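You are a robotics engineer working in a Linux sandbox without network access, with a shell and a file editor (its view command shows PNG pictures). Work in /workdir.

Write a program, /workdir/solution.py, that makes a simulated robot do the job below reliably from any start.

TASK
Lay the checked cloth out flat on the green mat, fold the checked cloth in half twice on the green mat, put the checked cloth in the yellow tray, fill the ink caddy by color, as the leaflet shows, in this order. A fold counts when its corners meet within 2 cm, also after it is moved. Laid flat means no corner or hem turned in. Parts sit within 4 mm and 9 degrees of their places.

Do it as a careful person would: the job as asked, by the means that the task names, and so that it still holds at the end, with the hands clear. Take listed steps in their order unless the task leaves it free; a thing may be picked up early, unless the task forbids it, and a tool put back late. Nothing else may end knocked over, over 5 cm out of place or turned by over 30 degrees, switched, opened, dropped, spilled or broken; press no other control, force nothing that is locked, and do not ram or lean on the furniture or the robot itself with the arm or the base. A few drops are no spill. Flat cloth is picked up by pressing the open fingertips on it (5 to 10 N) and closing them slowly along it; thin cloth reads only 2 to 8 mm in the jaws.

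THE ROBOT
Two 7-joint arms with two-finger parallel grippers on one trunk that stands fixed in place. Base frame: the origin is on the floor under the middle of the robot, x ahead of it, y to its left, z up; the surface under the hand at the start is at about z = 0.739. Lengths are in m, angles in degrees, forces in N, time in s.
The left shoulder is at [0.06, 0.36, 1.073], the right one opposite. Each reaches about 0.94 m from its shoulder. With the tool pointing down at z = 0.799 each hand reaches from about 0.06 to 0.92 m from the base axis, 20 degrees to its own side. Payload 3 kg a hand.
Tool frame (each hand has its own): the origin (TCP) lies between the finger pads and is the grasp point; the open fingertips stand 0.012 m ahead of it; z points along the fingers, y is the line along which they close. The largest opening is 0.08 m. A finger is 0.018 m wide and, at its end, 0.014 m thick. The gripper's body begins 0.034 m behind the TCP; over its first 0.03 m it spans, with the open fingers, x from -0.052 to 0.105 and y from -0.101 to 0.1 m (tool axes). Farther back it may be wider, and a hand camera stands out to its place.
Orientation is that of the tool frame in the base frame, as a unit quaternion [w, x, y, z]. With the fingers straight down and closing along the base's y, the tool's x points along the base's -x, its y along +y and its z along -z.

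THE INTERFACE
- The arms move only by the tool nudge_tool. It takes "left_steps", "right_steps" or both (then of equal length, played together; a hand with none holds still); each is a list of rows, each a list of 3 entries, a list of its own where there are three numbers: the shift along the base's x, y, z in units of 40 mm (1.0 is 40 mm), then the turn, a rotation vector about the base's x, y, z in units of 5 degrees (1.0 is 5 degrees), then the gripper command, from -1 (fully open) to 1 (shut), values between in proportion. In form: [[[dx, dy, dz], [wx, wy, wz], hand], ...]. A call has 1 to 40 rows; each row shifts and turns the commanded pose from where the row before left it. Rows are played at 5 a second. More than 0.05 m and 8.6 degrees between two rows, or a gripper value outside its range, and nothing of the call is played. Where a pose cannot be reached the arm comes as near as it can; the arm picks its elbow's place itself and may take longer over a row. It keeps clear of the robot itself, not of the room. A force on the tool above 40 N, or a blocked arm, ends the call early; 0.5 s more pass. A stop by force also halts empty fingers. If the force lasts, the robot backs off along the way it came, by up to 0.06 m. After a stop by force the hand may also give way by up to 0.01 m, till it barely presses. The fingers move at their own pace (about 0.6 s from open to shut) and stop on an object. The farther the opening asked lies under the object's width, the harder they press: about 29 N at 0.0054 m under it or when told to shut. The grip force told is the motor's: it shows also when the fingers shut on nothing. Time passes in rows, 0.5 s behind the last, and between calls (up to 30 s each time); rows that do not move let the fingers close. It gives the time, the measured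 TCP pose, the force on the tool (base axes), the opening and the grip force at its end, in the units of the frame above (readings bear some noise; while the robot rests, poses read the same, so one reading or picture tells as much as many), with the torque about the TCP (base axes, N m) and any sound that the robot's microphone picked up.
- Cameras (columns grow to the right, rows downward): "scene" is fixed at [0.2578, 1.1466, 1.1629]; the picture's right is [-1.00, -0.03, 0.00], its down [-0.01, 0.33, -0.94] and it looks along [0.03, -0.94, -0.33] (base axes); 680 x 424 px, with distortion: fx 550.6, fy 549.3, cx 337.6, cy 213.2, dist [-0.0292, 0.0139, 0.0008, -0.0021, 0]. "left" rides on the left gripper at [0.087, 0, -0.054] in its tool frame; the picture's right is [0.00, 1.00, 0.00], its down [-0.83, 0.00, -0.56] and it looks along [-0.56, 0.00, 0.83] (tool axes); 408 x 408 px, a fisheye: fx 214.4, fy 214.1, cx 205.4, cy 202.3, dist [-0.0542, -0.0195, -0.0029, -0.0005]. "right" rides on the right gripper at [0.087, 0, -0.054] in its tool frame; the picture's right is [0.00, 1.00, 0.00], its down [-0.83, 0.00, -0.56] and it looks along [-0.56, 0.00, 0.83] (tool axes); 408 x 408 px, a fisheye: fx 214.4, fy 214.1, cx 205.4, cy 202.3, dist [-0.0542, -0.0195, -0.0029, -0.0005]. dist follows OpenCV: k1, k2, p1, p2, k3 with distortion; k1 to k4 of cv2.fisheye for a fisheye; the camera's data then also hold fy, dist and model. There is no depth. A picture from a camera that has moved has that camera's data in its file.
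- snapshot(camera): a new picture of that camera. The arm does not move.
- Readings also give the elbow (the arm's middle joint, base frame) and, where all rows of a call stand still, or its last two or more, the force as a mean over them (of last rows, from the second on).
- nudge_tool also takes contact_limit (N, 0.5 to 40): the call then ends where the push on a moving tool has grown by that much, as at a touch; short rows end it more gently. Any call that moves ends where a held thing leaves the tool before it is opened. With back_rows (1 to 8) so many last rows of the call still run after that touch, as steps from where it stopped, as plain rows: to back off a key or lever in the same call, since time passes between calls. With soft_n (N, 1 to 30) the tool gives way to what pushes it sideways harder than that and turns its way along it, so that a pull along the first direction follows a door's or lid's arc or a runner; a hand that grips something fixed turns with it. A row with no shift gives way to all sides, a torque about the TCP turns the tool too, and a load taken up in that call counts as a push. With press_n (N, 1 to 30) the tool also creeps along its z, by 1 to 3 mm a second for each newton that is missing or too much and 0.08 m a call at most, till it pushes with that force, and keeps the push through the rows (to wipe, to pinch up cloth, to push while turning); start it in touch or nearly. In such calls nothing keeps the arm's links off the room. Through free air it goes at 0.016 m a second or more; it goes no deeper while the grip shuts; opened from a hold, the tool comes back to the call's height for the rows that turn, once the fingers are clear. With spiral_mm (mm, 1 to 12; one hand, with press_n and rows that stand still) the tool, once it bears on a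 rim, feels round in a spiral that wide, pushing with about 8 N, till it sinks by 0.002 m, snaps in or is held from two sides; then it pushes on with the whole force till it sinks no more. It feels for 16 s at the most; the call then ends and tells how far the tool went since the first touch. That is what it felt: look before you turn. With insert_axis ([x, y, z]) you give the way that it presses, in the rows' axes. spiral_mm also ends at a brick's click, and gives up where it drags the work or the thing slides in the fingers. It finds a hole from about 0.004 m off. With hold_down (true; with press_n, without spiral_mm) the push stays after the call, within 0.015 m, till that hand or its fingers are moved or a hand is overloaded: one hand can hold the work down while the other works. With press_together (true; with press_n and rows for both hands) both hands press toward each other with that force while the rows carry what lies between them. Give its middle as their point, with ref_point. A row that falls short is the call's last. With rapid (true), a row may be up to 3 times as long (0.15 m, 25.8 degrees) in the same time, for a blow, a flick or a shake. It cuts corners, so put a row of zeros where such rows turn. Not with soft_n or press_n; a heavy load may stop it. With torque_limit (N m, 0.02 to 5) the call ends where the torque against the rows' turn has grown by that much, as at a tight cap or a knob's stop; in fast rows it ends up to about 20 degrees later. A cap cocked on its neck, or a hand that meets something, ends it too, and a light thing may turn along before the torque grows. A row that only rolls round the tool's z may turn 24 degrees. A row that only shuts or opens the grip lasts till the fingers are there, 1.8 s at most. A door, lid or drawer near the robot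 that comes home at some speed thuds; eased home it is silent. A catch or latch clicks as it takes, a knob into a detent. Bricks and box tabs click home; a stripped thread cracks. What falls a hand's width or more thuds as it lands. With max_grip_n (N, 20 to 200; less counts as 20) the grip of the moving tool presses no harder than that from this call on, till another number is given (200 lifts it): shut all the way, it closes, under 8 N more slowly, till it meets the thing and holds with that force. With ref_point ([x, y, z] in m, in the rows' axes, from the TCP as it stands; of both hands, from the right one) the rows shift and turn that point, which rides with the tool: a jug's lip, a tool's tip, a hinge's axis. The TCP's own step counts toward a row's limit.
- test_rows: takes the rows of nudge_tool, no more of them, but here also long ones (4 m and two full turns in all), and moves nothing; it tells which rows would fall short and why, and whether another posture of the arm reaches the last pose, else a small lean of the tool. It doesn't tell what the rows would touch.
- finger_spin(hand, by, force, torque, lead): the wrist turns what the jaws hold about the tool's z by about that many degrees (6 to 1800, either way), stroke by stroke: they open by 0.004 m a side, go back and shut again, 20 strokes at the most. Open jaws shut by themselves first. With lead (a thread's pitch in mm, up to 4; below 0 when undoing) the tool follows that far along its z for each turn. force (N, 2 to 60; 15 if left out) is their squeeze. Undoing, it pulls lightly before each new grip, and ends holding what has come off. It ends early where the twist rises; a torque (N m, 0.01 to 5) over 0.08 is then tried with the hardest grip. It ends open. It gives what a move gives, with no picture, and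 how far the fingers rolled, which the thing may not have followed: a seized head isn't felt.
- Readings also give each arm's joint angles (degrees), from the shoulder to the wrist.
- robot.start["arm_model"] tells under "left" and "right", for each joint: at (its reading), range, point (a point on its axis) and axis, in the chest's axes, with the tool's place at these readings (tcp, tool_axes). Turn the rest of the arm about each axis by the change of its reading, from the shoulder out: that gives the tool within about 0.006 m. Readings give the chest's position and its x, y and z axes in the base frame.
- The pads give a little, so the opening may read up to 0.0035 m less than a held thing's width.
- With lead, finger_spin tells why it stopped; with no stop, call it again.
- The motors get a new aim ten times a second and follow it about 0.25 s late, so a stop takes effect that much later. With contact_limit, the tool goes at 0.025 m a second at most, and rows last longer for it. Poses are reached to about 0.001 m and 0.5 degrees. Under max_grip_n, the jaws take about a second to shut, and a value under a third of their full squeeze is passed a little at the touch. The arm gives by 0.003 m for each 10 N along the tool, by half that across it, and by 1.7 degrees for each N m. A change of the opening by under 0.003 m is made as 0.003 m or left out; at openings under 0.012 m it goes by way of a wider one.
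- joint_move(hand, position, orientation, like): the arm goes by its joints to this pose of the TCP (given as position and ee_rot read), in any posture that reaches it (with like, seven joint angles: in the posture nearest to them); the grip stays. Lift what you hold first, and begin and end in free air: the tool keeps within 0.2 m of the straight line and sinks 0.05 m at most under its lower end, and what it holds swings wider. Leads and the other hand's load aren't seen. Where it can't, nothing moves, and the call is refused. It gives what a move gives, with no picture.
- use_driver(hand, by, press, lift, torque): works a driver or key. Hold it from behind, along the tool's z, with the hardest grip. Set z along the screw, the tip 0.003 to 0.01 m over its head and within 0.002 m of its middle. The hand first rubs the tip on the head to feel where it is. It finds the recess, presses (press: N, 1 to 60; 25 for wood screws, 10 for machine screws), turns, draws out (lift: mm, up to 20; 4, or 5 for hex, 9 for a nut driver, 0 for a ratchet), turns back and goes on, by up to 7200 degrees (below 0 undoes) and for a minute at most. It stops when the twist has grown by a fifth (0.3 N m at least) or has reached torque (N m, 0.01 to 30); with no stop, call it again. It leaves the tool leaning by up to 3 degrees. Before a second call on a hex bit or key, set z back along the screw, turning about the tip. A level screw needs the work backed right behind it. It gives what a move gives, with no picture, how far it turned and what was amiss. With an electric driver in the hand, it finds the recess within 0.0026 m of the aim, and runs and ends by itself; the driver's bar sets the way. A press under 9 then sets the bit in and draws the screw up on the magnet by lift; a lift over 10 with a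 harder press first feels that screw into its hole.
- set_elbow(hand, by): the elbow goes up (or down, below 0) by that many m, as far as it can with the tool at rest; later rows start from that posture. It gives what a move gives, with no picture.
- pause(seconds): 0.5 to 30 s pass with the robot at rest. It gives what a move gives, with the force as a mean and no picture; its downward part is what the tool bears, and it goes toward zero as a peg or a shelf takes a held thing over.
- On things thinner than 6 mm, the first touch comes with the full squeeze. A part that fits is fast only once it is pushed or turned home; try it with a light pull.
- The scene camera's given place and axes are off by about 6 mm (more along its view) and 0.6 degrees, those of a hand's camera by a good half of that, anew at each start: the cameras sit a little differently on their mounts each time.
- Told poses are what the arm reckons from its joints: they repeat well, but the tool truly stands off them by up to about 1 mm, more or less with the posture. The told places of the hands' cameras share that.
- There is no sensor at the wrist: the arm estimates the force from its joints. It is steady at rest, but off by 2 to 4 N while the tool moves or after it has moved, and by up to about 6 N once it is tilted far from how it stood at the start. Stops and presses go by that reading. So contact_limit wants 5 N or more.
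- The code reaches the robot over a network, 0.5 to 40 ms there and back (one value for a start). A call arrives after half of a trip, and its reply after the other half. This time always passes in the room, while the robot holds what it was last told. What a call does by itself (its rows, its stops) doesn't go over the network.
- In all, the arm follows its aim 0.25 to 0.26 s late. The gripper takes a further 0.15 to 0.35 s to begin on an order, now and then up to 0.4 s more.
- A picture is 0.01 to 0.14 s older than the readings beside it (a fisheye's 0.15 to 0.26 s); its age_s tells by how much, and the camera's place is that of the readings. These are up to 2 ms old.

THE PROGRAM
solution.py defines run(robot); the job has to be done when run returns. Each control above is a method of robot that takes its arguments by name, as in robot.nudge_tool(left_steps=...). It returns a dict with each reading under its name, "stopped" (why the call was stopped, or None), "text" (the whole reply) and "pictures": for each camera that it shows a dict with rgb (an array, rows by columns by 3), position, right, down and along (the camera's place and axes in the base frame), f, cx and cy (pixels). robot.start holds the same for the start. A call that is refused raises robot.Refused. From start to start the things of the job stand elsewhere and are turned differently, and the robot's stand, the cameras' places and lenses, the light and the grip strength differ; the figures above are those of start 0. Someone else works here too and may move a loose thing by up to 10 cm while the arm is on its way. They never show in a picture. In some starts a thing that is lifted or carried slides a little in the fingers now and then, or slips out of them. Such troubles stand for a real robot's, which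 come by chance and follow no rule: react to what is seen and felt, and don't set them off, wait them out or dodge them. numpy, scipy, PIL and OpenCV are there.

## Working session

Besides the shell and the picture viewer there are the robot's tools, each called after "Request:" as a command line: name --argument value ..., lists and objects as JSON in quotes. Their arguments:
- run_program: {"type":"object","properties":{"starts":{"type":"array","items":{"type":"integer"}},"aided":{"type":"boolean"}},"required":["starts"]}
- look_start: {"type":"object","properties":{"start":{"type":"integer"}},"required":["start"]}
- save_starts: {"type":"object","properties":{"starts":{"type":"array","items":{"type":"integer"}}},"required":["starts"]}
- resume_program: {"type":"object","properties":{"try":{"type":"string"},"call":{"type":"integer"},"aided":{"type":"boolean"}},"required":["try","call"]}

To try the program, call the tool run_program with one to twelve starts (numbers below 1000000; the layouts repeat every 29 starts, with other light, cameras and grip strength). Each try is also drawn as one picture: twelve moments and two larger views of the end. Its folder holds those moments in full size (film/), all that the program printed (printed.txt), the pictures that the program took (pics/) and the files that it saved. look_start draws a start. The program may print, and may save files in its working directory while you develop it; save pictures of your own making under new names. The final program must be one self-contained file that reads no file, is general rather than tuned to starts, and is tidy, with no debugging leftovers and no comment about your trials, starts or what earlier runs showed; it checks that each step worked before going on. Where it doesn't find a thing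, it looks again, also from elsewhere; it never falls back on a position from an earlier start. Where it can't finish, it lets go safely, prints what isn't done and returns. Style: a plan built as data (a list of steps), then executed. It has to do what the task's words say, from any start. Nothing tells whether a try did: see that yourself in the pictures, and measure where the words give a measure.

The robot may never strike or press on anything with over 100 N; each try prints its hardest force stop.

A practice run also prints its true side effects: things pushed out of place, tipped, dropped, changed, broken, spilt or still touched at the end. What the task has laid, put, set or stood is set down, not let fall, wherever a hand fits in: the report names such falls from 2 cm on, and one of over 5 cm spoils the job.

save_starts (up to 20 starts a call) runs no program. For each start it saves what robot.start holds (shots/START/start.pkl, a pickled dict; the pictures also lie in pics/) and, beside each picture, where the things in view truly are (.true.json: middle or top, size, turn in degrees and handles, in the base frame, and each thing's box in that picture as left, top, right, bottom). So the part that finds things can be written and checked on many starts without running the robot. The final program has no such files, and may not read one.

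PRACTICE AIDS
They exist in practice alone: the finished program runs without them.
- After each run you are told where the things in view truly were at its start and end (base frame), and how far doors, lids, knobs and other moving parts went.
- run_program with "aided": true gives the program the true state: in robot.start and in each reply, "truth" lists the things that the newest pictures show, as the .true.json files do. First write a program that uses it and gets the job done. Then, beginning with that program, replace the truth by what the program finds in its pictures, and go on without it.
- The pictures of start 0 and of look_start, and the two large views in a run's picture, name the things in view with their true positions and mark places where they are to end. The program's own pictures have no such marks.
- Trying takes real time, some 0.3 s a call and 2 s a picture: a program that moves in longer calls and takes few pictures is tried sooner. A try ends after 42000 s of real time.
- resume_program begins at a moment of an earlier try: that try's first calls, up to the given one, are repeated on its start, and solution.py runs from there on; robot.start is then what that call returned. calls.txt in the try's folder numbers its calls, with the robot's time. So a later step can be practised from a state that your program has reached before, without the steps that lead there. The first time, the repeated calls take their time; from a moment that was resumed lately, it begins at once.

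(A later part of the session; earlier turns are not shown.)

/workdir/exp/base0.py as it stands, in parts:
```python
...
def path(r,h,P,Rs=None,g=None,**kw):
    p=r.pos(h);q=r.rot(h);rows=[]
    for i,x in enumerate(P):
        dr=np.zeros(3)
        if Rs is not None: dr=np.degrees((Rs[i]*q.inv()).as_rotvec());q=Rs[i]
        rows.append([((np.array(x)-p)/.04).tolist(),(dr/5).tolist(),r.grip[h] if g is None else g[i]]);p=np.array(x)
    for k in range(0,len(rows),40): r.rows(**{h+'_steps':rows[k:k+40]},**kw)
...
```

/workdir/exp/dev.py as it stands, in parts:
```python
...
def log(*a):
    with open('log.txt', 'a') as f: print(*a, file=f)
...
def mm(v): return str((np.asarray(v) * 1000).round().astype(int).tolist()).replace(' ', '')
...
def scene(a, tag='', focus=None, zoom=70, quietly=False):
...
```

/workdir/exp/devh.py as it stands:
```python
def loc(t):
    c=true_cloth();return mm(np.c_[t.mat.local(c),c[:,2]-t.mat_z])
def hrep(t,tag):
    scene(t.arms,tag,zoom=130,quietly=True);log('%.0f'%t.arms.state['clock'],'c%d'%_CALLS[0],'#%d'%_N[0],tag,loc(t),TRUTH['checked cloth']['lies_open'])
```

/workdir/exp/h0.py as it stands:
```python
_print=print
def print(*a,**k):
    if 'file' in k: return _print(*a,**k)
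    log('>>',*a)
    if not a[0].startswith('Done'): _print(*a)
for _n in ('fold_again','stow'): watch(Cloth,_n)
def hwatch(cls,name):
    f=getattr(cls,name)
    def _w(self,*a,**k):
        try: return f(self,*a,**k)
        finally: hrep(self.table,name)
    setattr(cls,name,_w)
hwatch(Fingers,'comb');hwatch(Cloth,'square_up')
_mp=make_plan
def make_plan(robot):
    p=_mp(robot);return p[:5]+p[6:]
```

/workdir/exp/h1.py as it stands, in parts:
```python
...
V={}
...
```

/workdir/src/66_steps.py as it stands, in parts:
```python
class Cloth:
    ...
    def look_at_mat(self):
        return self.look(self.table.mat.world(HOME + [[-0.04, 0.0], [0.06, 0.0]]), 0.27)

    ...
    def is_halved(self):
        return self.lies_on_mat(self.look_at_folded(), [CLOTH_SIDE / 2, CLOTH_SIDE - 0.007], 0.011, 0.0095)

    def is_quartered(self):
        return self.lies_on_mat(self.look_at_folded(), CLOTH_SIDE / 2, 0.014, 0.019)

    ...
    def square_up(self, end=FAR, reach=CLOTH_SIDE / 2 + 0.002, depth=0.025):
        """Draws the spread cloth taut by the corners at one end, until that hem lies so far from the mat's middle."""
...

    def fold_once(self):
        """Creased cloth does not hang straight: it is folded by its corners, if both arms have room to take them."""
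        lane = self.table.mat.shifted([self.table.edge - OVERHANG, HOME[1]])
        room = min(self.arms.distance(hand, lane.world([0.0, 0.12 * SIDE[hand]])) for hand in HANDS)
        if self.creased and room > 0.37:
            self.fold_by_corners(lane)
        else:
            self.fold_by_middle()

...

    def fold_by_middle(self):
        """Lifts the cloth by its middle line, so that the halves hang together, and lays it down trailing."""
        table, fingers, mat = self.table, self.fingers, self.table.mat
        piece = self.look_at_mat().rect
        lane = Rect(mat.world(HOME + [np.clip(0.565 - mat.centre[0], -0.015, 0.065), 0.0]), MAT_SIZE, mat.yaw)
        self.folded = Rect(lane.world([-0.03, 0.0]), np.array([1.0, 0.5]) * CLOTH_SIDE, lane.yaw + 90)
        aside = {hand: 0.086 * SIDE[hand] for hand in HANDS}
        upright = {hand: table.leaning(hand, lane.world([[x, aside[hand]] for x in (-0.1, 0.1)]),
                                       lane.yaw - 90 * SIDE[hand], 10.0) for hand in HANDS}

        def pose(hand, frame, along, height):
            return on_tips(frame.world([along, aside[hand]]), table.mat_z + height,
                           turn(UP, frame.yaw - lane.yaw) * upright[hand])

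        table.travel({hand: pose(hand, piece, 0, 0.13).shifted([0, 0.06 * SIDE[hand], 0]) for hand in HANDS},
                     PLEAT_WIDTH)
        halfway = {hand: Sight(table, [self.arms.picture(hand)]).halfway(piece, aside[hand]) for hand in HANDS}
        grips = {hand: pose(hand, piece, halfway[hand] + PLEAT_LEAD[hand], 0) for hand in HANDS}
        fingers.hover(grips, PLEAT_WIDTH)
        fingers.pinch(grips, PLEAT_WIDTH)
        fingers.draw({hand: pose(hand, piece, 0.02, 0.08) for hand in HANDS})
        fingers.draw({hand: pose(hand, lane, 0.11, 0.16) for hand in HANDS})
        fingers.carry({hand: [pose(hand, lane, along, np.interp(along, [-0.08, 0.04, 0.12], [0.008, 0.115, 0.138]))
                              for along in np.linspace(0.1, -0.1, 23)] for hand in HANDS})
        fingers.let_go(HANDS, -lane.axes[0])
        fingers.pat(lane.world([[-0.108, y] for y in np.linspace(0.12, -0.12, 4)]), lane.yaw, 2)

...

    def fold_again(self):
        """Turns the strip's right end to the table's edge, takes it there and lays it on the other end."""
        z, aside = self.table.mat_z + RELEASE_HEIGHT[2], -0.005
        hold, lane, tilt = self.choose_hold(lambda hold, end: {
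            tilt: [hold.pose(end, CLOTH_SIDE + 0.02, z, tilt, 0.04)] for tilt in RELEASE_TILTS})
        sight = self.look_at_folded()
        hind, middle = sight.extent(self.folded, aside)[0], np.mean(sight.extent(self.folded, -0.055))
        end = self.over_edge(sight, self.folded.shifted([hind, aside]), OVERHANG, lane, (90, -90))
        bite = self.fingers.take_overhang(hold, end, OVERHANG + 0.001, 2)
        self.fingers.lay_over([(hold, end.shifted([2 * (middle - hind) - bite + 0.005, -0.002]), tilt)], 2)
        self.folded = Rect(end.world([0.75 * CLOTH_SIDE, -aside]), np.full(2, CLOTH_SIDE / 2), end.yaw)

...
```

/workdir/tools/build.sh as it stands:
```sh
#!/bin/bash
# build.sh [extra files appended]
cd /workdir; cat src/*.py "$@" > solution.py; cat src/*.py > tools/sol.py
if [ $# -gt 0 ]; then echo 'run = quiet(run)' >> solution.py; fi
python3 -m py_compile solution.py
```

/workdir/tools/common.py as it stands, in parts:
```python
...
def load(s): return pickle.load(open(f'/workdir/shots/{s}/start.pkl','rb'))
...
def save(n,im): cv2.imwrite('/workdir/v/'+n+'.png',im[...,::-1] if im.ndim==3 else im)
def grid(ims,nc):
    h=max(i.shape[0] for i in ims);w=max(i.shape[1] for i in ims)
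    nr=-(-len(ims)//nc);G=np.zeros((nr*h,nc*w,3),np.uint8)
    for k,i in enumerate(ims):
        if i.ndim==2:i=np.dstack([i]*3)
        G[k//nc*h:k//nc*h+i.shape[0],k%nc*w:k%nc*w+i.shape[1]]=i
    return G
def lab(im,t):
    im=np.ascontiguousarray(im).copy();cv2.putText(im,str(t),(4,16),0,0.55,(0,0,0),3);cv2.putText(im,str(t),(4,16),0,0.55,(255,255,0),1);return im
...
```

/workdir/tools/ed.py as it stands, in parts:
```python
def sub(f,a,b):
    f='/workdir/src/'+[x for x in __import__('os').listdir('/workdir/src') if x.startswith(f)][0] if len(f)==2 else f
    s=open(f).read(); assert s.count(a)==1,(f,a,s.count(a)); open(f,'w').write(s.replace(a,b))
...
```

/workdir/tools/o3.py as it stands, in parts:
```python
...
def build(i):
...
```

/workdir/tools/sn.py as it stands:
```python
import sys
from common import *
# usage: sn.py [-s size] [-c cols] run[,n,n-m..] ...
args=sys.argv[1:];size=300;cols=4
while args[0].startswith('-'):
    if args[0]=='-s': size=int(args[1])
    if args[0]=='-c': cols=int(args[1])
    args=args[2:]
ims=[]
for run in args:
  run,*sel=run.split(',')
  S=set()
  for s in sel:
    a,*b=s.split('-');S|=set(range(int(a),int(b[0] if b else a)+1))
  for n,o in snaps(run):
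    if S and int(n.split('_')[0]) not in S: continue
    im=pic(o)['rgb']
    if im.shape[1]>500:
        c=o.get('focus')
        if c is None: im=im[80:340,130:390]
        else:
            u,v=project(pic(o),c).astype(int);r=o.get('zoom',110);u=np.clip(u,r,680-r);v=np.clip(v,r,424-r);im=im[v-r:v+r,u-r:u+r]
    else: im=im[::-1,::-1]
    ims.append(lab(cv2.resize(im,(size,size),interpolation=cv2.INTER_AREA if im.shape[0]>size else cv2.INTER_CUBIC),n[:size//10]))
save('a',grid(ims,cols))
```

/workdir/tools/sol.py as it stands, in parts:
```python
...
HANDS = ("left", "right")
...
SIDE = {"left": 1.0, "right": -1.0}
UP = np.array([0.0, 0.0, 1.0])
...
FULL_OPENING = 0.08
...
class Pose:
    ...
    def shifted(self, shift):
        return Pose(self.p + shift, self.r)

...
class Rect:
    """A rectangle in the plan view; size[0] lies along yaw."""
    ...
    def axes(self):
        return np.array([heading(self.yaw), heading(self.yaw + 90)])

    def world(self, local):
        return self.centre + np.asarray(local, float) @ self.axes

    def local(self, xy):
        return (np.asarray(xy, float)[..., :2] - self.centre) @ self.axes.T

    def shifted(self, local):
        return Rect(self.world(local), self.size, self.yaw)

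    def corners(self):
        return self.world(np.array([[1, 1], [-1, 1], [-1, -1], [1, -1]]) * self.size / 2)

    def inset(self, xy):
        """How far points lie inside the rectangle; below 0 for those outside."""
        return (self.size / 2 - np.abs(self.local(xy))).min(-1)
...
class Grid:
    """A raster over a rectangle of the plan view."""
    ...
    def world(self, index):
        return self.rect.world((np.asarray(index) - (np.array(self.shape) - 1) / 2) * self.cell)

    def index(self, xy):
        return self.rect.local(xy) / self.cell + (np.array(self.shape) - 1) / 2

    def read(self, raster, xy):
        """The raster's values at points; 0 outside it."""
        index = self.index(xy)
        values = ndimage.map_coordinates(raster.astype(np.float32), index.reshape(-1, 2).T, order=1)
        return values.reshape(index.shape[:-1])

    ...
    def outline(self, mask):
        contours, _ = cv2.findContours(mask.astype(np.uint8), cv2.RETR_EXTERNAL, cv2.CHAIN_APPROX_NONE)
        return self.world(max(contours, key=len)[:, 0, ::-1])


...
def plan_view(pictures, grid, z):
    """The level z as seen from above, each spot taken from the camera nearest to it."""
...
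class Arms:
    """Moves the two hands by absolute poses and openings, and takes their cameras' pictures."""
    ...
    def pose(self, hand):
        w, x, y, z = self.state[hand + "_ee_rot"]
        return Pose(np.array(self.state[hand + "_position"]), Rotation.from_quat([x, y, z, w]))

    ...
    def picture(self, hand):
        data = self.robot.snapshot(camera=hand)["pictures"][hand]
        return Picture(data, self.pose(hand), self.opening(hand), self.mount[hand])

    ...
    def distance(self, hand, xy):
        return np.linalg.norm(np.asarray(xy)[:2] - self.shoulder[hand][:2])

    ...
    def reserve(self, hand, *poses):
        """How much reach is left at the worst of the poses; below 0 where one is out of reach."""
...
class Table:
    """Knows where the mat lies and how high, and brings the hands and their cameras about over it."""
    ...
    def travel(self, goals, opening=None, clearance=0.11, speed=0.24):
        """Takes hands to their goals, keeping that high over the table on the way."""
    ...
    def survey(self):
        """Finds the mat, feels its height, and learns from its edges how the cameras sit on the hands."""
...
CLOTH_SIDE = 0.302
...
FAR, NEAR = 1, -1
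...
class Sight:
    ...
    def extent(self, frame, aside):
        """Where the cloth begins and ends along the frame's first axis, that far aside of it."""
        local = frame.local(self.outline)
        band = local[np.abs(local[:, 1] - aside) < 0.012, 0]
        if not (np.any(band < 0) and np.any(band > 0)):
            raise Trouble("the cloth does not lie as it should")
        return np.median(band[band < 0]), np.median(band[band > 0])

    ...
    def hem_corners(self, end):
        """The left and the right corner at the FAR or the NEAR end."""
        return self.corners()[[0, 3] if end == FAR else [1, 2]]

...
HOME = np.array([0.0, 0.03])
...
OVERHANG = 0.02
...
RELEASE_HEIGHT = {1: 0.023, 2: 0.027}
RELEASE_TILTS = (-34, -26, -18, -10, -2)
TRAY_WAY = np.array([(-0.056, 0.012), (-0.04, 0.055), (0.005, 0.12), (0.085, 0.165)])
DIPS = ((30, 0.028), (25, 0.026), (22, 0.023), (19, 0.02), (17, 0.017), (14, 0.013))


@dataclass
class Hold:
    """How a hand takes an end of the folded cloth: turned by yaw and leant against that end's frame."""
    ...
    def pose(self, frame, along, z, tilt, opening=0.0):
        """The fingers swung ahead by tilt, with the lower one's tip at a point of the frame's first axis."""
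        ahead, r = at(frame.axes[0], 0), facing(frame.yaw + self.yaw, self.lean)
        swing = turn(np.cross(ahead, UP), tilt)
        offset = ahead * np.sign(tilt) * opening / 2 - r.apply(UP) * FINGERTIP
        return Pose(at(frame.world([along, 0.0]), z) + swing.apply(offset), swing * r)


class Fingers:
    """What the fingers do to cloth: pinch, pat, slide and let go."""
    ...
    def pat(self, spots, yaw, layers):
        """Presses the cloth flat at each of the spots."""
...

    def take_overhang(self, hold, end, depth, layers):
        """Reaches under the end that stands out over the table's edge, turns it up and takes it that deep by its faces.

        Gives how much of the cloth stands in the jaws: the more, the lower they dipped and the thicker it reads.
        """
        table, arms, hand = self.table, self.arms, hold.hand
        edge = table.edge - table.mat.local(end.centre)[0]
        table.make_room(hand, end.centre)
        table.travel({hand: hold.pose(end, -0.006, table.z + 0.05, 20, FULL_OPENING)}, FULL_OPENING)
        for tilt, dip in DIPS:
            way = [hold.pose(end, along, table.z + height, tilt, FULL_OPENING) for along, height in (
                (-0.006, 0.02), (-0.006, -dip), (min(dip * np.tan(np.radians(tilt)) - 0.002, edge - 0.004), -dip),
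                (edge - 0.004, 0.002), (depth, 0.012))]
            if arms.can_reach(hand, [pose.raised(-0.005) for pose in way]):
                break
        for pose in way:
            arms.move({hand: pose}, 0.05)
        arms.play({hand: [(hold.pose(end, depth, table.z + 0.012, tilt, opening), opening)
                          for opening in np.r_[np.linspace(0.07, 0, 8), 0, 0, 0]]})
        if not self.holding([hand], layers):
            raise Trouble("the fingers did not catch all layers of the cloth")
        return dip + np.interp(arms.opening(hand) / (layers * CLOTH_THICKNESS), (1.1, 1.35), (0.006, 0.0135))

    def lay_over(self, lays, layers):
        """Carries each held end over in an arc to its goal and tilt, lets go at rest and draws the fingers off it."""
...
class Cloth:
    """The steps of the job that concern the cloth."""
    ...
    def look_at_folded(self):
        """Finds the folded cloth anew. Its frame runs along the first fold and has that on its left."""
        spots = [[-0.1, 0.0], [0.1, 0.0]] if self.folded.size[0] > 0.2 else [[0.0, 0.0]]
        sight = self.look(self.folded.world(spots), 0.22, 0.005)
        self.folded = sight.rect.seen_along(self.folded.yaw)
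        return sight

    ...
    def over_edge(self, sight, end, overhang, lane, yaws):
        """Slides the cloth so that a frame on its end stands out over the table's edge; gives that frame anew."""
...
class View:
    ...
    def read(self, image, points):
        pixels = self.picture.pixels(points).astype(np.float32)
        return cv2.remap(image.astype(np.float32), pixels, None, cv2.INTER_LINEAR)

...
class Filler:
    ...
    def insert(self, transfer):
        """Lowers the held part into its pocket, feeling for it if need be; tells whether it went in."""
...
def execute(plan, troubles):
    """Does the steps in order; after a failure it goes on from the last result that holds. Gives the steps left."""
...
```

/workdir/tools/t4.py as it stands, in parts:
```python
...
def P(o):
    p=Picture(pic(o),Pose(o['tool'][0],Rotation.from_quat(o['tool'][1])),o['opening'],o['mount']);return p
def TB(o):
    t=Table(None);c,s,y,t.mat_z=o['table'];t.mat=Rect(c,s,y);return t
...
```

View /workdir/v/a.png

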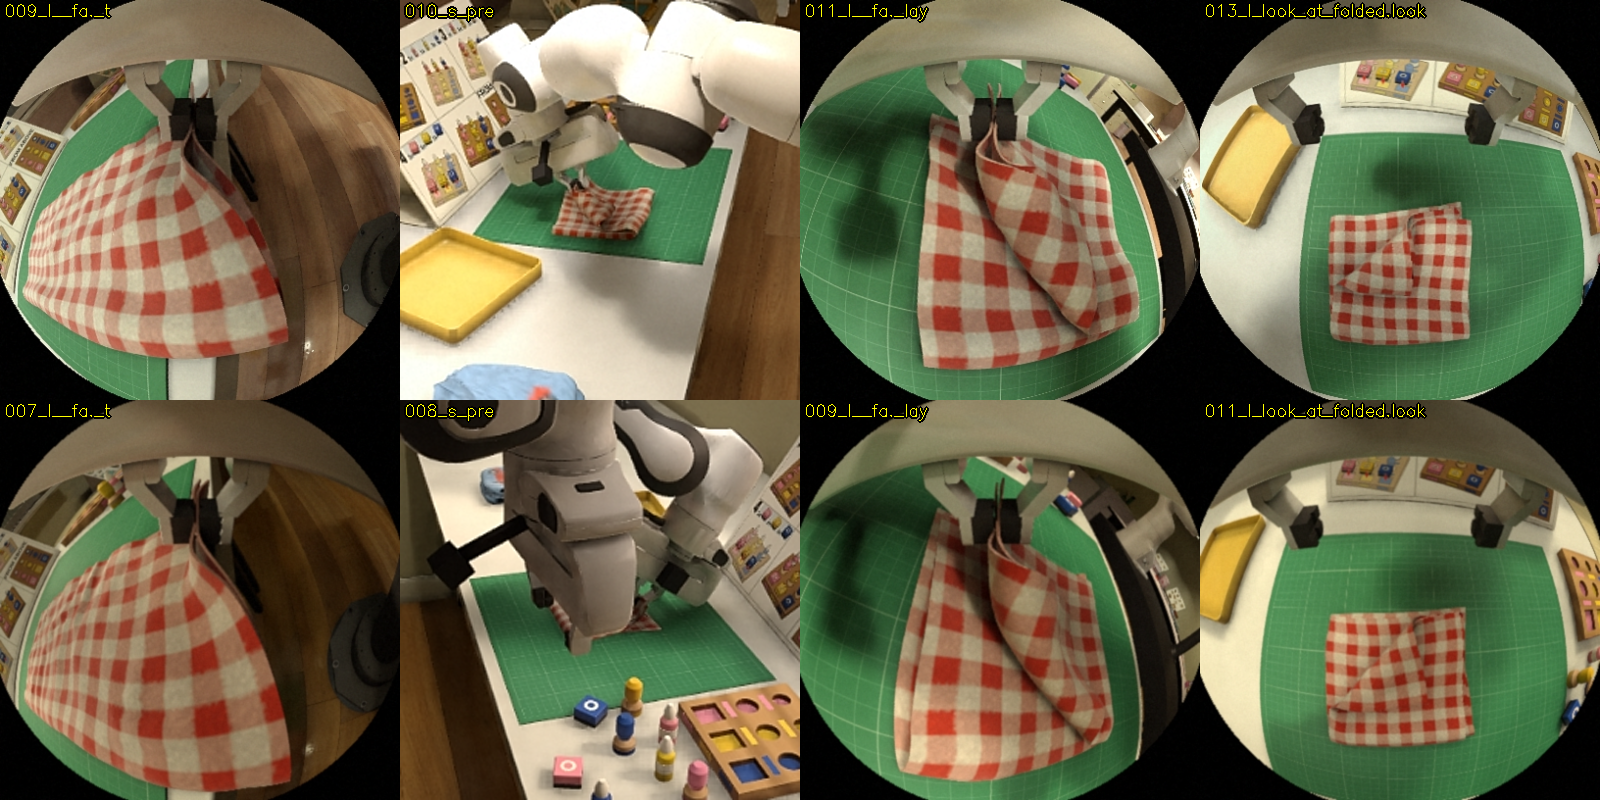

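```bash
cd /workdir && cat > exp/h2.py <<'EOF'
def _fa2(self):
    table, fingers, arms = self.table, self.fingers, self.arms
    z, half, lean = table.mat_z + V.get('z', RELEASE_HEIGHT[2]), V.get('half', 0.055), V.get('lean', 8)
    holds = [Hold(hand, -90 * SIDE[hand], lean) for hand in HANDS]
    def res(hold, end, along, tilt):
        return arms.reserve(hold.hand, hold.pose(end.shifted([0, half * SIDE[hold.hand]]), along, z, tilt, 0.04))
    lane = max(np.linspace(-0.09, 0.09, 7), key=lambda lane: min(res(h, table.mat.shifted([table.edge - OVERHANG, lane]), al, ti) for h in holds for al, ti in ((0, 30), (0.32, -18))))
    sight = self.look_at_folded()
    hind = sight.extent(self.folded, 0)[0]
    middles = {hand: np.mean(sight.extent(self.folded, half * SIDE[hand])) for hand in HANDS}
    end = self.over_edge(sight, self.folded.shifted([hind, 0]), OVERHANG, lane, (90, -90))
    lays = []
    for hold in holds:
        e = end.shifted([0, half * SIDE[hold.hand]])
        table.travel({hold.hand: hold.pose(e.shifted([0, 0.06 * SIDE[hold.hand]]), -0.006, table.z + 0.1, 20, FULL_OPENING)}, FULL_OPENING) if lays else None
        bite = fingers.take_overhang(hold, e, OVERHANG + 0.001, 2)
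        tilt = max(RELEASE_TILTS, key=lambda tilt: min(res(hold, end, 0.32, tilt), 0.015))
        lays.append((hold, e.shifted([2 * (middles[hold.hand] - hind) - bite + 0.005, 0]), tilt)); log('lane', lane, 'tilt', tilt, 'bite', bite)
    fingers.lay_over(lays, 2)
    self.folded = Rect(end.world([0.75 * CLOTH_SIDE, 0]), np.full(2, CLOTH_SIDE / 2), end.yaw)
Cloth.fold_again=_fa2
EOF
tools/build.sh exp/dev.py exp/devc.py exp/devh.py exp/h1.py exp/h2.py; echo '{"33":[{}],"44":[{}],"417":[{}],"408":[{}]}' > exp/q.json
```

```text
(no output)
```

Request:
resume_program --try "185_start33" --call 216 --aided true

```text
start 33: the program ran to its end; ended at 480 s after 57 calls; force stops 0; side effects: none; picture: runs/188_start33/film.png
truly, at the start (base frame, m): checked cloth middle [0.459, 0.283, 0.761], its own corners [[0.43, 0.4, 0.743], [0.415, 0.201, 0.745], [0.528, 0.315, 0.743], [0.445, 0.331, 0.752]], 25% lying open; green mat top [0.61, -0.038, 0.744], turned -83.0 degrees; yellow tray top [0.729, 0.317, 0.746], turned -102.0 degrees; pink ink cube middle [0.5, -0.355, 0.753], turned -6.0 degrees; pink dauber middle [0.592, -0.385, 0.768], turned -74.0 degrees; pink ink refill middle [0.61, -0.32, 0.772], turned -174.0 degrees; yellow ink cube middle [0.474, -0.425, 0.753], turned 15.0 degrees; yellow dauber middle [0.569, -0.329, 0.768], turned -80.0 degrees; yellow ink refill middle [0.499, -0.478, 0.772], turned 162.0 degrees; blue ink cube middle [0.558, -0.269, 0.753], turned 104.0 degrees; blue dauber middle [0.641, -0.384, 0.768], turned 95.0 degrees; blue ink refill middle [0.518, -0.402, 0.772], turned 6.0 degrees; oak ink caddy middle [0.744, -0.349, 0.753], turned -83.0 degrees; yellow tray middle [0.729, 0.317, 0.756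], turned -102.0 degrees; ink caddy leaflet middle [0.929, -0.032, 0.875], turned -89.0 degrees
truly, at the end (base frame, m): checked cloth middle [0.603, -0.04, 0.75], its own corners [[0.698, -0.097, 0.745], [0.691, -0.088, 0.747], [0.686, -0.087, 0.749], [0.68, -0.103, 0.748]], 26% lying open; green mat top [0.61, -0.038, 0.744], turned -83.0 degrees; yellow tray top [0.729, 0.317, 0.746], turned -102.0 degrees; pink ink cube middle [0.5, -0.355, 0.753], turned -6.0 degrees; pink dauber middle [0.592, -0.385, 0.768], turned -74.0 degrees; pink ink refill middle [0.61, -0.32, 0.772], turned -174.0 degrees; yellow ink cube middle [0.474, -0.425, 0.753], turned 15.0 degrees; yellow dauber middle [0.569, -0.329, 0.768], turned -80.0 degrees; yellow ink refill middle [0.499, -0.478, 0.772], turned 162.0 degrees; blue ink cube middle [0.558, -0.269, 0.753], turned 104.0 degrees; blue dauber middle [0.641, -0.384, 0.768], turned 95.0 degrees; blue ink refill middle [0.518, -0.402, 0.772], turned 6.0 degrees; ink caddy leaflet middle [0.929, -0.032, 0.875], turned -89.0 degrees; folded blue baby t-shirt middle [0.537, 0.552, 0.771]; folded blue baby t-shirt middle [0.532, 0.546, 0.752]; oak ink caddy middle [0.744, -0.349, 0.753], turned -83.0 degrees
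```

```bash
cd /workdir; grep -h -v sight runs/188*/log.txt | cut -c1-190; ls runs/188*; cd tools; python3 sn.py -s 400 -c 4 188,5-15
```

```text
V {}
406 c14 #4 slide HALF [[6,-10,-2],[5,-10,-1]] top 14 0.5
   follow [0,7] 3.5
436 c31 #6 take_overhang 8.5 HALF [[7,-10,-2],[5,-11,-1]] top 32 0.5
   tilt 31
lane 0.0 tilt -26 bite 0.0415
453 c43 #8 take_overhang 8.5 3.0 HALF [[6,-10,-2],[2,-10,-3]] top 32 0.49
   tilt 31
lane 0.0 tilt -18 bite 0.0415
460 c46 #10 pre [[80,-68,1],[74,-59,3],[43,-59,47],[41,-69,45]] 0.26
467 c51 #12 post [[80,-68,1],[74,-59,3],[69,-57,5],[61,-72,4]] 0.26
RES ALL4 19 [[-5,2,2],[-13,-14,1],[6,-10,-2]] x681
calls.txt
film
film.png
log.txt
moves.txt
pics
printed.txt
snap001_s_.pkl
snap002_r_look_at_folded.look.pkl
snap003_r_look_at_folded.look.pkl
snap004_s_slide.pkl
snap005_r_over_edge.look.pkl
snap006_s_take_overhang.pkl
snap007_l__fa2._t.pkl
snap008_s_take_overhang.pkl
snap009_r__fa2._t.pkl
snap010_s_pre.pkl
snap011_l__fa2._lay.pkl
snap012_s_post.pkl
snap013_r_look_at_folded.look.pkl
solution.py
```

View /workdir/v/a.png

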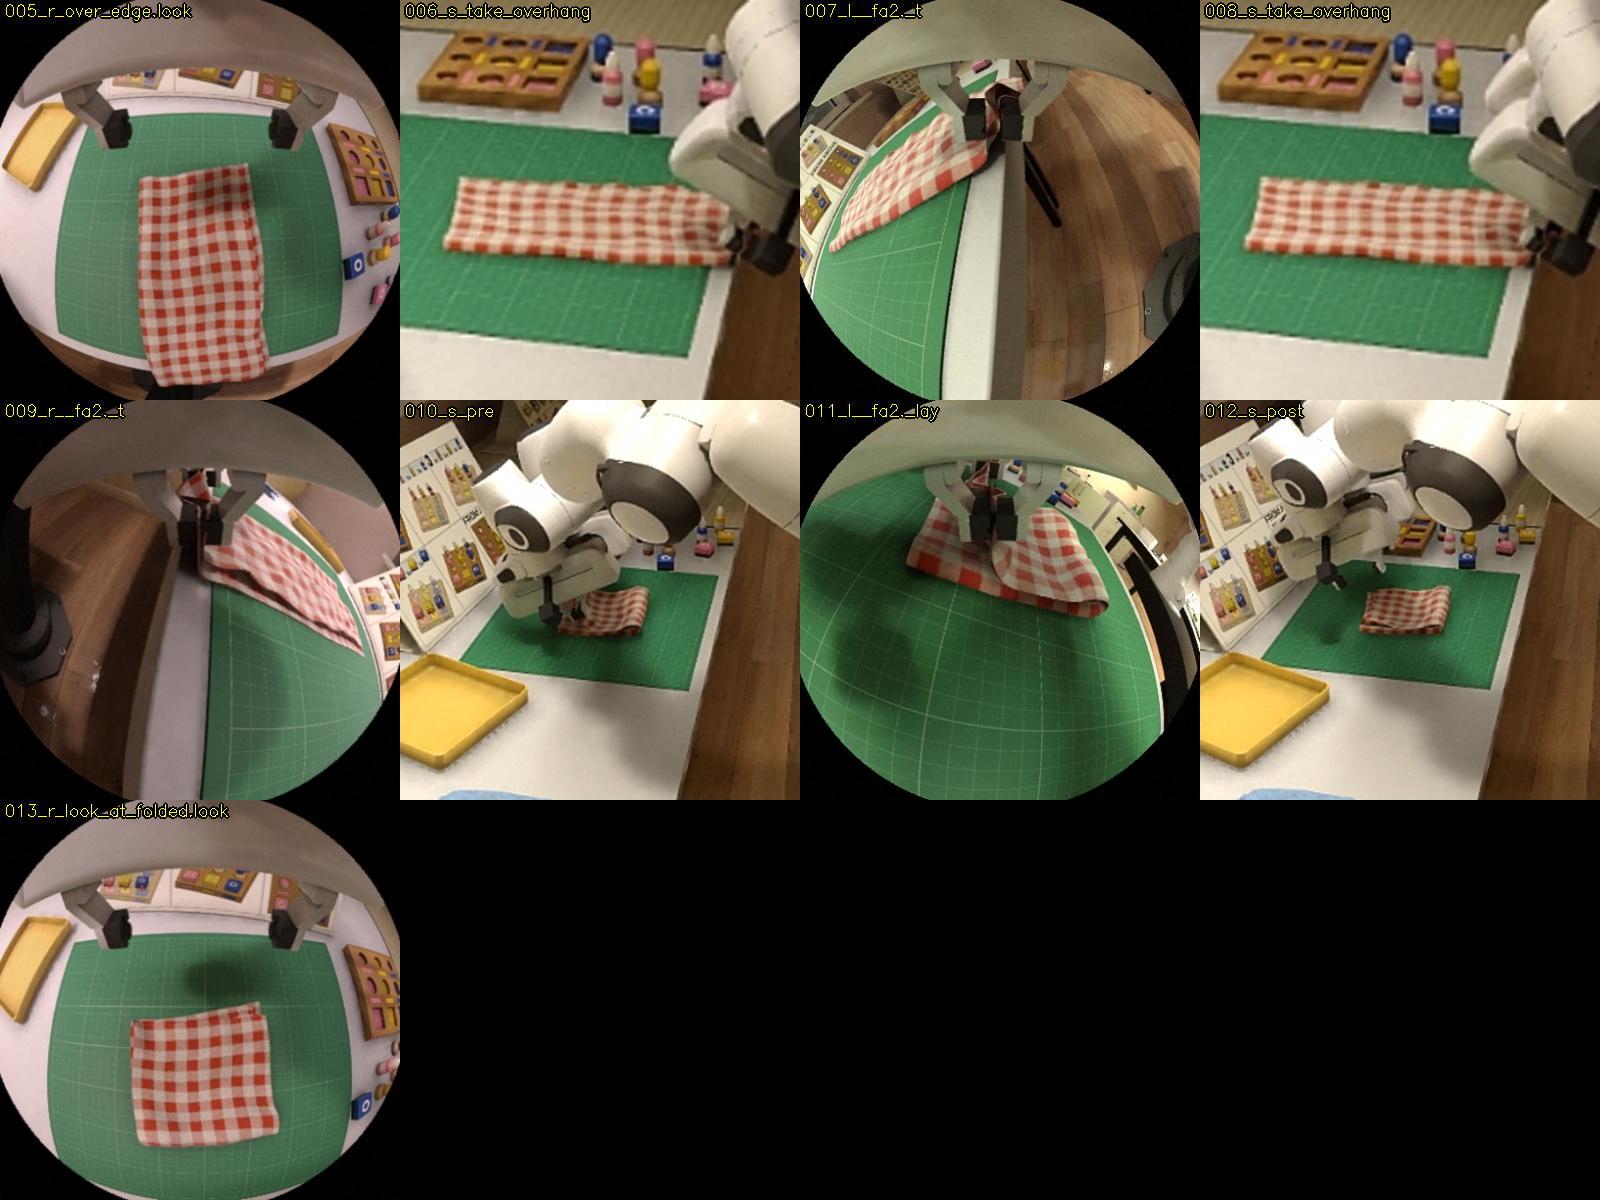

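```bash
cd /workdir/tools; cat t4.py | head -30; cat > g2.py <<'EOF'
import sys,glob,pickle,re
from t4 import *
ims=[]
for d in sorted(glob.glob('/workdir/runs/17[078]*')+glob.glob('/workdir/runs/185*')):
    fs=sorted(glob.glob(d+'/snap*over_edge*'))
    if not fs: continue
    o=pickle.load(open(fs[0],'rb'));t=TB(o);p=P(o)
    y=t.mat.local(p.eye)[1]
    g=Grid(Rect(t.mat.world([-0.205,y]),np.array([0.08,0.24]),t.mat.yaw),0.001)
    rgb,seen=plan_view([p],g,t.mat_z)
    ims.append(lab(rgb[::-1,::-1].astype(np.uint8),d.split('/')[-1][-3:]))
save('a',grid(ims,6));print(len(ims))
EOF
python3 g2.py
```

```text
from common import *
from sol import *
def P(o):
    p=Picture(pic(o),Pose(o['tool'][0],Rotation.from_quat(o['tool'][1])),o['opening'],o['mount']);return p
def TB(o):
    t=Table(None);c,s,y,t.mat_z=o['table'];t.mat=Rect(c,s,y);return t
if __name__=='__main__':
  ims=[]
  for n,o in [x for x in snaps('023') if x[0][:3]=='011']+[x for x in snaps('036') if x[0][:3]=='012']:
    p=P(o);t=TB(o)
    g=Grid(Rect(t.mat.world([0.03,0.36]),np.array([0.56,0.62]),t.mat.yaw),0.003)
    rgb,seen=plan_view([p],g,t.z)
    rgb=without_cast(rgb,seen&(t.mat.inset(g.xy)<0)&(t.mat.local(g.xy)[...,0]>-0.19))
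    r=redness(rgb);y=yellowness(rgb)
    v=np.dstack([np.where(r>0.3,255,np.where(r>0.1,130,0)),np.where(y>0.2,255,np.where(y>0.1,130,0)),(greenness(rgb)>0.12)*255]).astype(np.uint8)*seen[...,None]
    ims+=[np.clip(rgb,0,255).astype(np.uint8)[::-1,::-1],v[::-1,::-1]]
  save('a',grid(ims,6))
29
```

View /workdir/v/a.png

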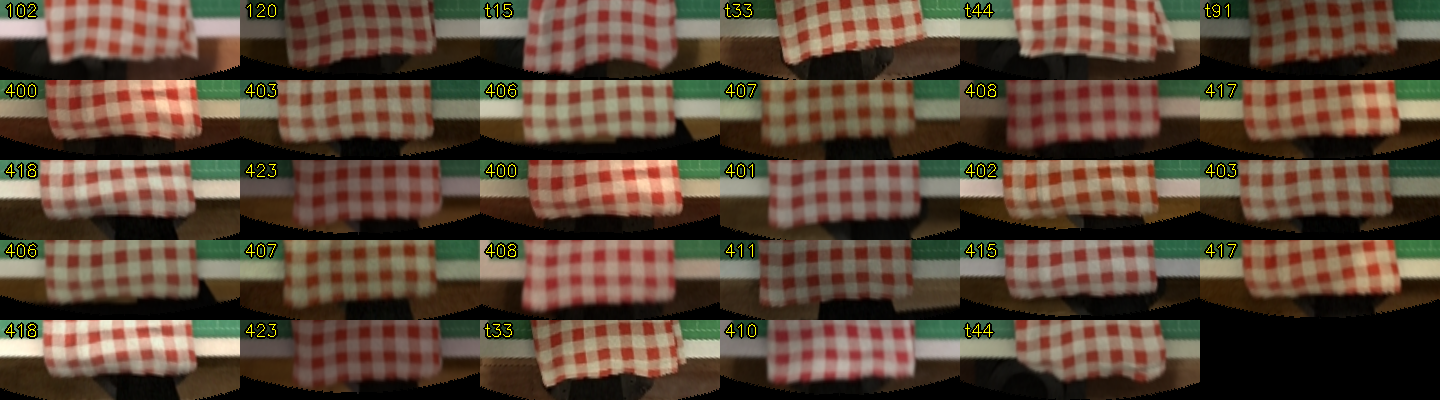

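```bash
cd /workdir && cat tools/ed.py && diff -r src src_bak_1930 && python3 - <<'EOF'
import sys; sys.path.insert(0,'tools')
from ed import *
sub('60','''DIPS = ((30, 0.028), (25, 0.026), (22, 0.023), (19, 0.02), (17, 0.017), (14, 0.013))
''','''DIPS = ((30, 0.028), (25, 0.026), (22, 0.023), (19, 0.02), (17, 0.017), (14, 0.013))
FLAT_DIPS = ((60, 0.02), (50, 0.022), (40, 0.025))
''')
sub('60','def take_overhang(self, hold, end, depth, layers):','def take_overhang(self, hold, end, depth, layers, dips=DIPS):')
sub('60','''        for tilt, dip in DIPS:
''','''        for tilt, dip in dips:
''')
sub('60','''table.travel({hand: hold.pose(end, -0.006, table.z + 0.05, 20, FULL_OPENING)}, FULL_OPENING)''','''table.travel({hand: hold.pose(end, -0.006, table.z + 0.05, dips[0][0] - 10, FULL_OPENING)}, FULL_OPENING)''')
s=open('src/66_steps.py').read()
a=s.index('    def fold_once(self):');b=s.index('    def fold_by_middle(self):')
s=s[:a]+'''    def needs_both_corners(self):
        """Creased cloth does not hang straight: it is folded by its corners, if both arms have room to take them."""
        spots = {hand: self.table.mat.world([self.table.edge - OVERHANG, HOME[1] + 0.12 * SIDE[hand]]) for hand in HANDS}
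        return self.creased and all(self.arms.distance(hand, xy) > 0.37 for hand, xy in spots.items())

    def fold_once(self):
        return self.halve_by_corners() if self.needs_both_corners() else self.fold_by_middle()

    def fold_again(self):
        return self.quarter_by_corners() if self.needs_both_corners() else self.fold_by_end()

    def lay_corners(self, end, near, far, layers, lean):
        """Takes the near corners, which stand out over the table's edge, and lays them on the far ones."""
        table, z, lays = self.table, self.table.mat_z + RELEASE_HEIGHT[layers], []
        holds = [Hold(hand, -90 * SIDE[hand], lean) for hand in HANDS]
        table.travel({hold.hand: hold.pose(end.shifted([0.0, 0.2 * SIDE[hold.hand]]), 0.02, table.z + 0.12, 40)
                      for hold in holds}, FULL_OPENING)
        for hold, (short, aside), corner in zip(holds, near, far):
            inward = -0.018 * SIDE[hold.hand]
            self.fingers.take_overhang(hold, end.shifted([0.0, aside + inward]), OVERHANG + 0.001, layers, FLAT_DIPS)
            goal = end.shifted(corner + [short - CORNER_FALL[layers], inward])
            tilt = max(RELEASE_TILTS,
                       key=lambda tilt: min(self.arms.reserve(hold.hand, hold.pose(goal, 0.06, z, tilt, 0.06)), 0.01))
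            lays.append((hold, goal, tilt))
        self.fingers.lay_over(lays, layers)

    def halve_by_corners(self):
        """Slides the near hem out over the table's edge and folds the cloth by its corners."""
        end = self.table.mat.shifted([self.table.edge - OVERHANG, HOME[1]])
        self.folded = Rect(end.world([0.75 * CLOTH_SIDE, 0.0]), np.array([1.0, 0.5]) * CLOTH_SIDE, end.yaw + 90)
        self.square_up(NEAR, OVERHANG - self.table.edge, 0.06)
        near = [[0.002, (CLOTH_SIDE / 2 - 0.004) * SIDE[hand]] for hand in HANDS]
        self.lay_corners(end, near, end.local(self.look_at_mat().hem_corners(FAR)), 1, 0)
        self.fingers.pat(end.world([[CLOTH_SIDE / 2 + 0.008, y] for y in np.linspace(0.12, -0.12, 4)]), end.yaw, 2)

    def quarter_by_corners(self):
        """Turns the strip's right end to the table's edge and folds the strip by its corners."""
        sight = self.look_at_folded()
        corners = sight.corners()[[3, 2, 0, 1]]
        end = self.folded.shifted([self.folded.local(corners[:2])[:, 0].mean(), 0.0])
        near, far = np.split(end.local(corners), 2)
        end = self.over_edge(sight, end, OVERHANG, np.clip(-self.table.mat.centre[1], -0.09, 0.09), (90, -90))
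        self.lay_corners(end, near, far, 2, 10)
        self.folded = Rect(end.world([0.75 * CLOTH_SIDE, 0.0]), np.full(2, CLOTH_SIDE / 2), end.yaw)

'''+s[b:]
s=s.replace('''    def fold_again(self):
        """Turns the strip's right end to the table's edge, takes it there''','''    def fold_by_end(self):
        """Turns the strip's right end to the table's edge, takes it there''')
open('src/66_steps.py','w').write(s)
sub('60','''RELEASE_TILTS =''','''CORNER_FALL = {1: 0.023, 2: 0.026}
RELEASE_TILTS =''')
sub('50','''    def corners(self):
        """The outline's outermost points towards the corners of its rectangle."""
        outward = np.sign(self.rect.local(self.rect.corners()))
        return self.outline[(self.rect.local(self.outline) @ outward.T).argmax(0)]
''','''    def corners(self, frame=None):
        """The outline's outermost points towards the corners of its rectangle, in their order in the frame."""
        frame = frame or self.rect
        return self.outline[(frame.local(self.outline) @ np.sign(frame.local(frame.corners())).T).argmax(0)]
''')
sub('66','corners = sight.corners()[[3, 2, 0, 1]]','corners = sight.corners(self.folded)[[1, 2, 0, 3]]')
EOF
cat > exp/h3.py <<'EOF'
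def _hw(cls,name):
    f=getattr(cls,name)
    def _w(self,*a,**k):
        r=f(self,*a,**k);log('     ',name,loc(self.table));return r
    setattr(cls,name,_w)
_hw(Fingers,'take_overhang');_hw(Fingers,'lay_over');_hw(Cloth,'over_edge')
_lc=Cloth.lay_corners
def _l(self,end,near,far,*a):
    m=self.table.mat;log('      seen',mm(m.local(end.world(near))),mm(m.local(end.world(far))));return _lc(self,end,near,far,*a)
Cloth.lay_corners=_l
_ca=Fingers.carry
def _c(self,paths):
    _ca(self,paths)
    if len(paths)==2:
        hrep(self.table,'pre');log('      tips',mm([self.table.mat.local(self.arms.pose(h).tip) for h in HANDS]),[round(float(np.degrees(np.arcsin(self.arms.pose(h).r.apply(UP)[:2]@self.table.mat.axes[0])))) for h in HANDS]);self.arms.picture('right')
Fingers.carry=_c
_cb=Fingers.comb
def _cm(self,*a):
    if self.arms.state['clock']>480 and self.arms.robot.start['clock']==0: raise RuntimeError('too long')
    return _cb(self,*a)
Fingers.comb=_cm
def run(robot):
    if robot.start['clock']==0: return execute(make_plan(robot),(Trouble,robot.Refused))
    a=Arms(robot);t=Table(a);t.survey();c=Cloth(t);m=t.mat;c.creased=True
    scene(a)
    if TRUTH['checked cloth']['lies_open']>0.7: c.fold_once();log(c.is_halved())
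    else: c.folded=Rect(np.array(TRUTH['checked cloth']['centre'][:2]),np.array([1,0.5])*CLOTH_SIDE,m.yaw+90)
    c.fold_again();log(c.is_quartered())
EOF
cat > tools/hb.sh <<'EOF'
#!/bin/bash
cd /workdir; tools/build.sh exp/dev.py exp/devc.py exp/devh.py exp/h0.py exp/h3.py "$@"
EOF
chmod +x tools/hb.sh; tools/hb.sh
```

```text
def sub(f,a,b):
    f='/workdir/src/'+[x for x in __import__('os').listdir('/workdir/src') if x.startswith(f)][0] if len(f)==2 else f
    s=open(f).read(); assert s.count(a)==1,(f,a,s.count(a)); open(f,'w').write(s.replace(a,b))
def fn(f,name,new):
    """replace a def (method or function) by new text"""
    import re
    f='/workdir/src/'+[x for x in __import__('os').listdir('/workdir/src') if x.startswith(f)][0] if len(f)==2 else f
    s=open(f).read(); ms=list(re.finditer(r'^( *)def %s\(.*\n(?:(?:\1 +.*)?\n)*'%name,s,re.M)); assert len(ms)==1,(name,len(ms)); m=ms[0]
    tail=m.group(0)[len(m.group(0).rstrip('\n')):]
    open(f,'w').write(s[:m.start()]+(new.strip('\n')+tail if new.strip() else '')+s[m.end():])
```

Request:
resume_program --try "185_start33" --call 216 --aided true

```text
start 33: the program ran to its end; ended at 454 s after 43 calls; force stops 0; side effects: ink cloth is still touched; picture: runs/189_start33/film.png
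truly, at the start (base frame, m): checked cloth middle [0.459, 0.283, 0.761], its own corners [[0.43, 0.4, 0.743], [0.415, 0.201, 0.745], [0.528, 0.315, 0.743], [0.445, 0.331, 0.752]], 25% lying open; green mat top [0.61, -0.038, 0.744], turned -83.0 degrees; yellow tray top [0.729, 0.317, 0.746], turned -102.0 degrees; pink ink cube middle [0.5, -0.355, 0.753], turned -6.0 degrees; pink dauber middle [0.592, -0.385, 0.768], turned -74.0 degrees; pink ink refill middle [0.61, -0.32, 0.772], turned -174.0 degrees; yellow ink cube middle [0.474, -0.425, 0.753], turned 15.0 degrees; yellow dauber middle [0.569, -0.329, 0.768], turned -80.0 degrees; yellow ink refill middle [0.499, -0.478, 0.772], turned 162.0 degrees; blue ink cube middle [0.558, -0.269, 0.753], turned 104.0 degrees; blue dauber middle [0.641, -0.384, 0.768], turned 95.0 degrees; blue ink refill middle [0.518, -0.402, 0.772], turned 6.0 degrees; oak ink caddy middle [0.744, -0.349, 0.753], turned -83.0 degrees; yellow tray middle [0.729, 0.317, 0.756], turned -102.0 degrees; ink caddy leaflet middle [0.929, -0.032, 0.875], turned -89.0 degrees
truly, at the end (base frame, m): checked cloth middle [0.531, -0.011, 0.747], its own corners [[0.698, -0.057, 0.745], [0.691, -0.048, 0.747], [0.4, -0.099, 0.744], [0.405, -0.109, 0.743]], 50% lying open; green mat top [0.61, -0.038, 0.744], turned -83.0 degrees; yellow tray top [0.729, 0.317, 0.746], turned -102.0 degrees; pink ink cube middle [0.5, -0.355, 0.753], turned -6.0 degrees; pink dauber middle [0.592, -0.385, 0.768], turned -74.0 degrees; pink ink refill middle [0.61, -0.32, 0.772], turned -174.0 degrees; yellow ink cube middle [0.474, -0.425, 0.753], turned 15.0 degrees; yellow dauber middle [0.569, -0.329, 0.768], turned -80.0 degrees; yellow ink refill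 middle [0.499, -0.478, 0.772], turned 162.0 degrees; blue ink cube middle [0.558, -0.269, 0.753], turned 104.0 degrees; blue dauber middle [0.641, -0.384, 0.768], turned 95.0 degrees; blue ink refill middle [0.518, -0.402, 0.772], turned 6.0 degrees; oak ink caddy middle [0.744, -0.349, 0.753], turned -83.0 degrees; ink caddy leaflet middle [0.929, -0.032, 0.875], turned -89.0 degrees; yellow tray middle [0.729, 0.317, 0.756], turned -102.0 degrees
CRASH Trouble('a hand cannot reach its goal') [('_w', 2298), ('take_overhang', 976), ('travel', 572), ('move', 395)]
```

```bash
cd /workdir; grep -h -v sight runs/189*/log.txt | cut -c1-190
```

```text
403 c13 #4 slide HALF [[6,-10,-2],[4,-11,-2]] top 13 0.5
   follow [4,6] 3.0
      over_edge [[84,-29,1],[78,-19,3],[-210,-41,1],[-206,-52,-1]]
      seen [[-226,100],[-214,-43]] [[62,114],[83,-28]]
444 c34 #6 take_overhang 3.0 HALF [[6,-10,-2],[4,-11,-1]] top 24 0.5
   tilt 60
      take_overhang [[84,-29,1],[78,-19,3],[-217,-37,0],[-213,-47,-1]]
   !! 452.0 travel.move.glide right hand out of reach, approached as far as the arm can: row 2 (row 2: joint 6 at its end (1 is at the shoul
   !! 453.0 travel.move.glide right hand out of reach, approached as far as the arm can: row 1 (row 1: joint 3, 6 at its end (1 is at the sh
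   !! 453.7 travel.move.glide right hand out of reach, approached as far as the arm can: row 1 (row 1: joint 3, 6 at its end (1 is at the sh
454 c41 #8 take_overhang 3.0 HALF [[6,-10,-2],[4,-11,-1]] top 23 0.5
   tilt 49
454 c43 #10 fold_again 3.0 HALF [[6,-10,-2],[4,-11,-1]] top 23 0.5
>> CRASH Trouble('a hand cannot reach its goal') [('_w', 2298), ('take_overhang', 976), ('travel', 572), ('move', 395)]
```

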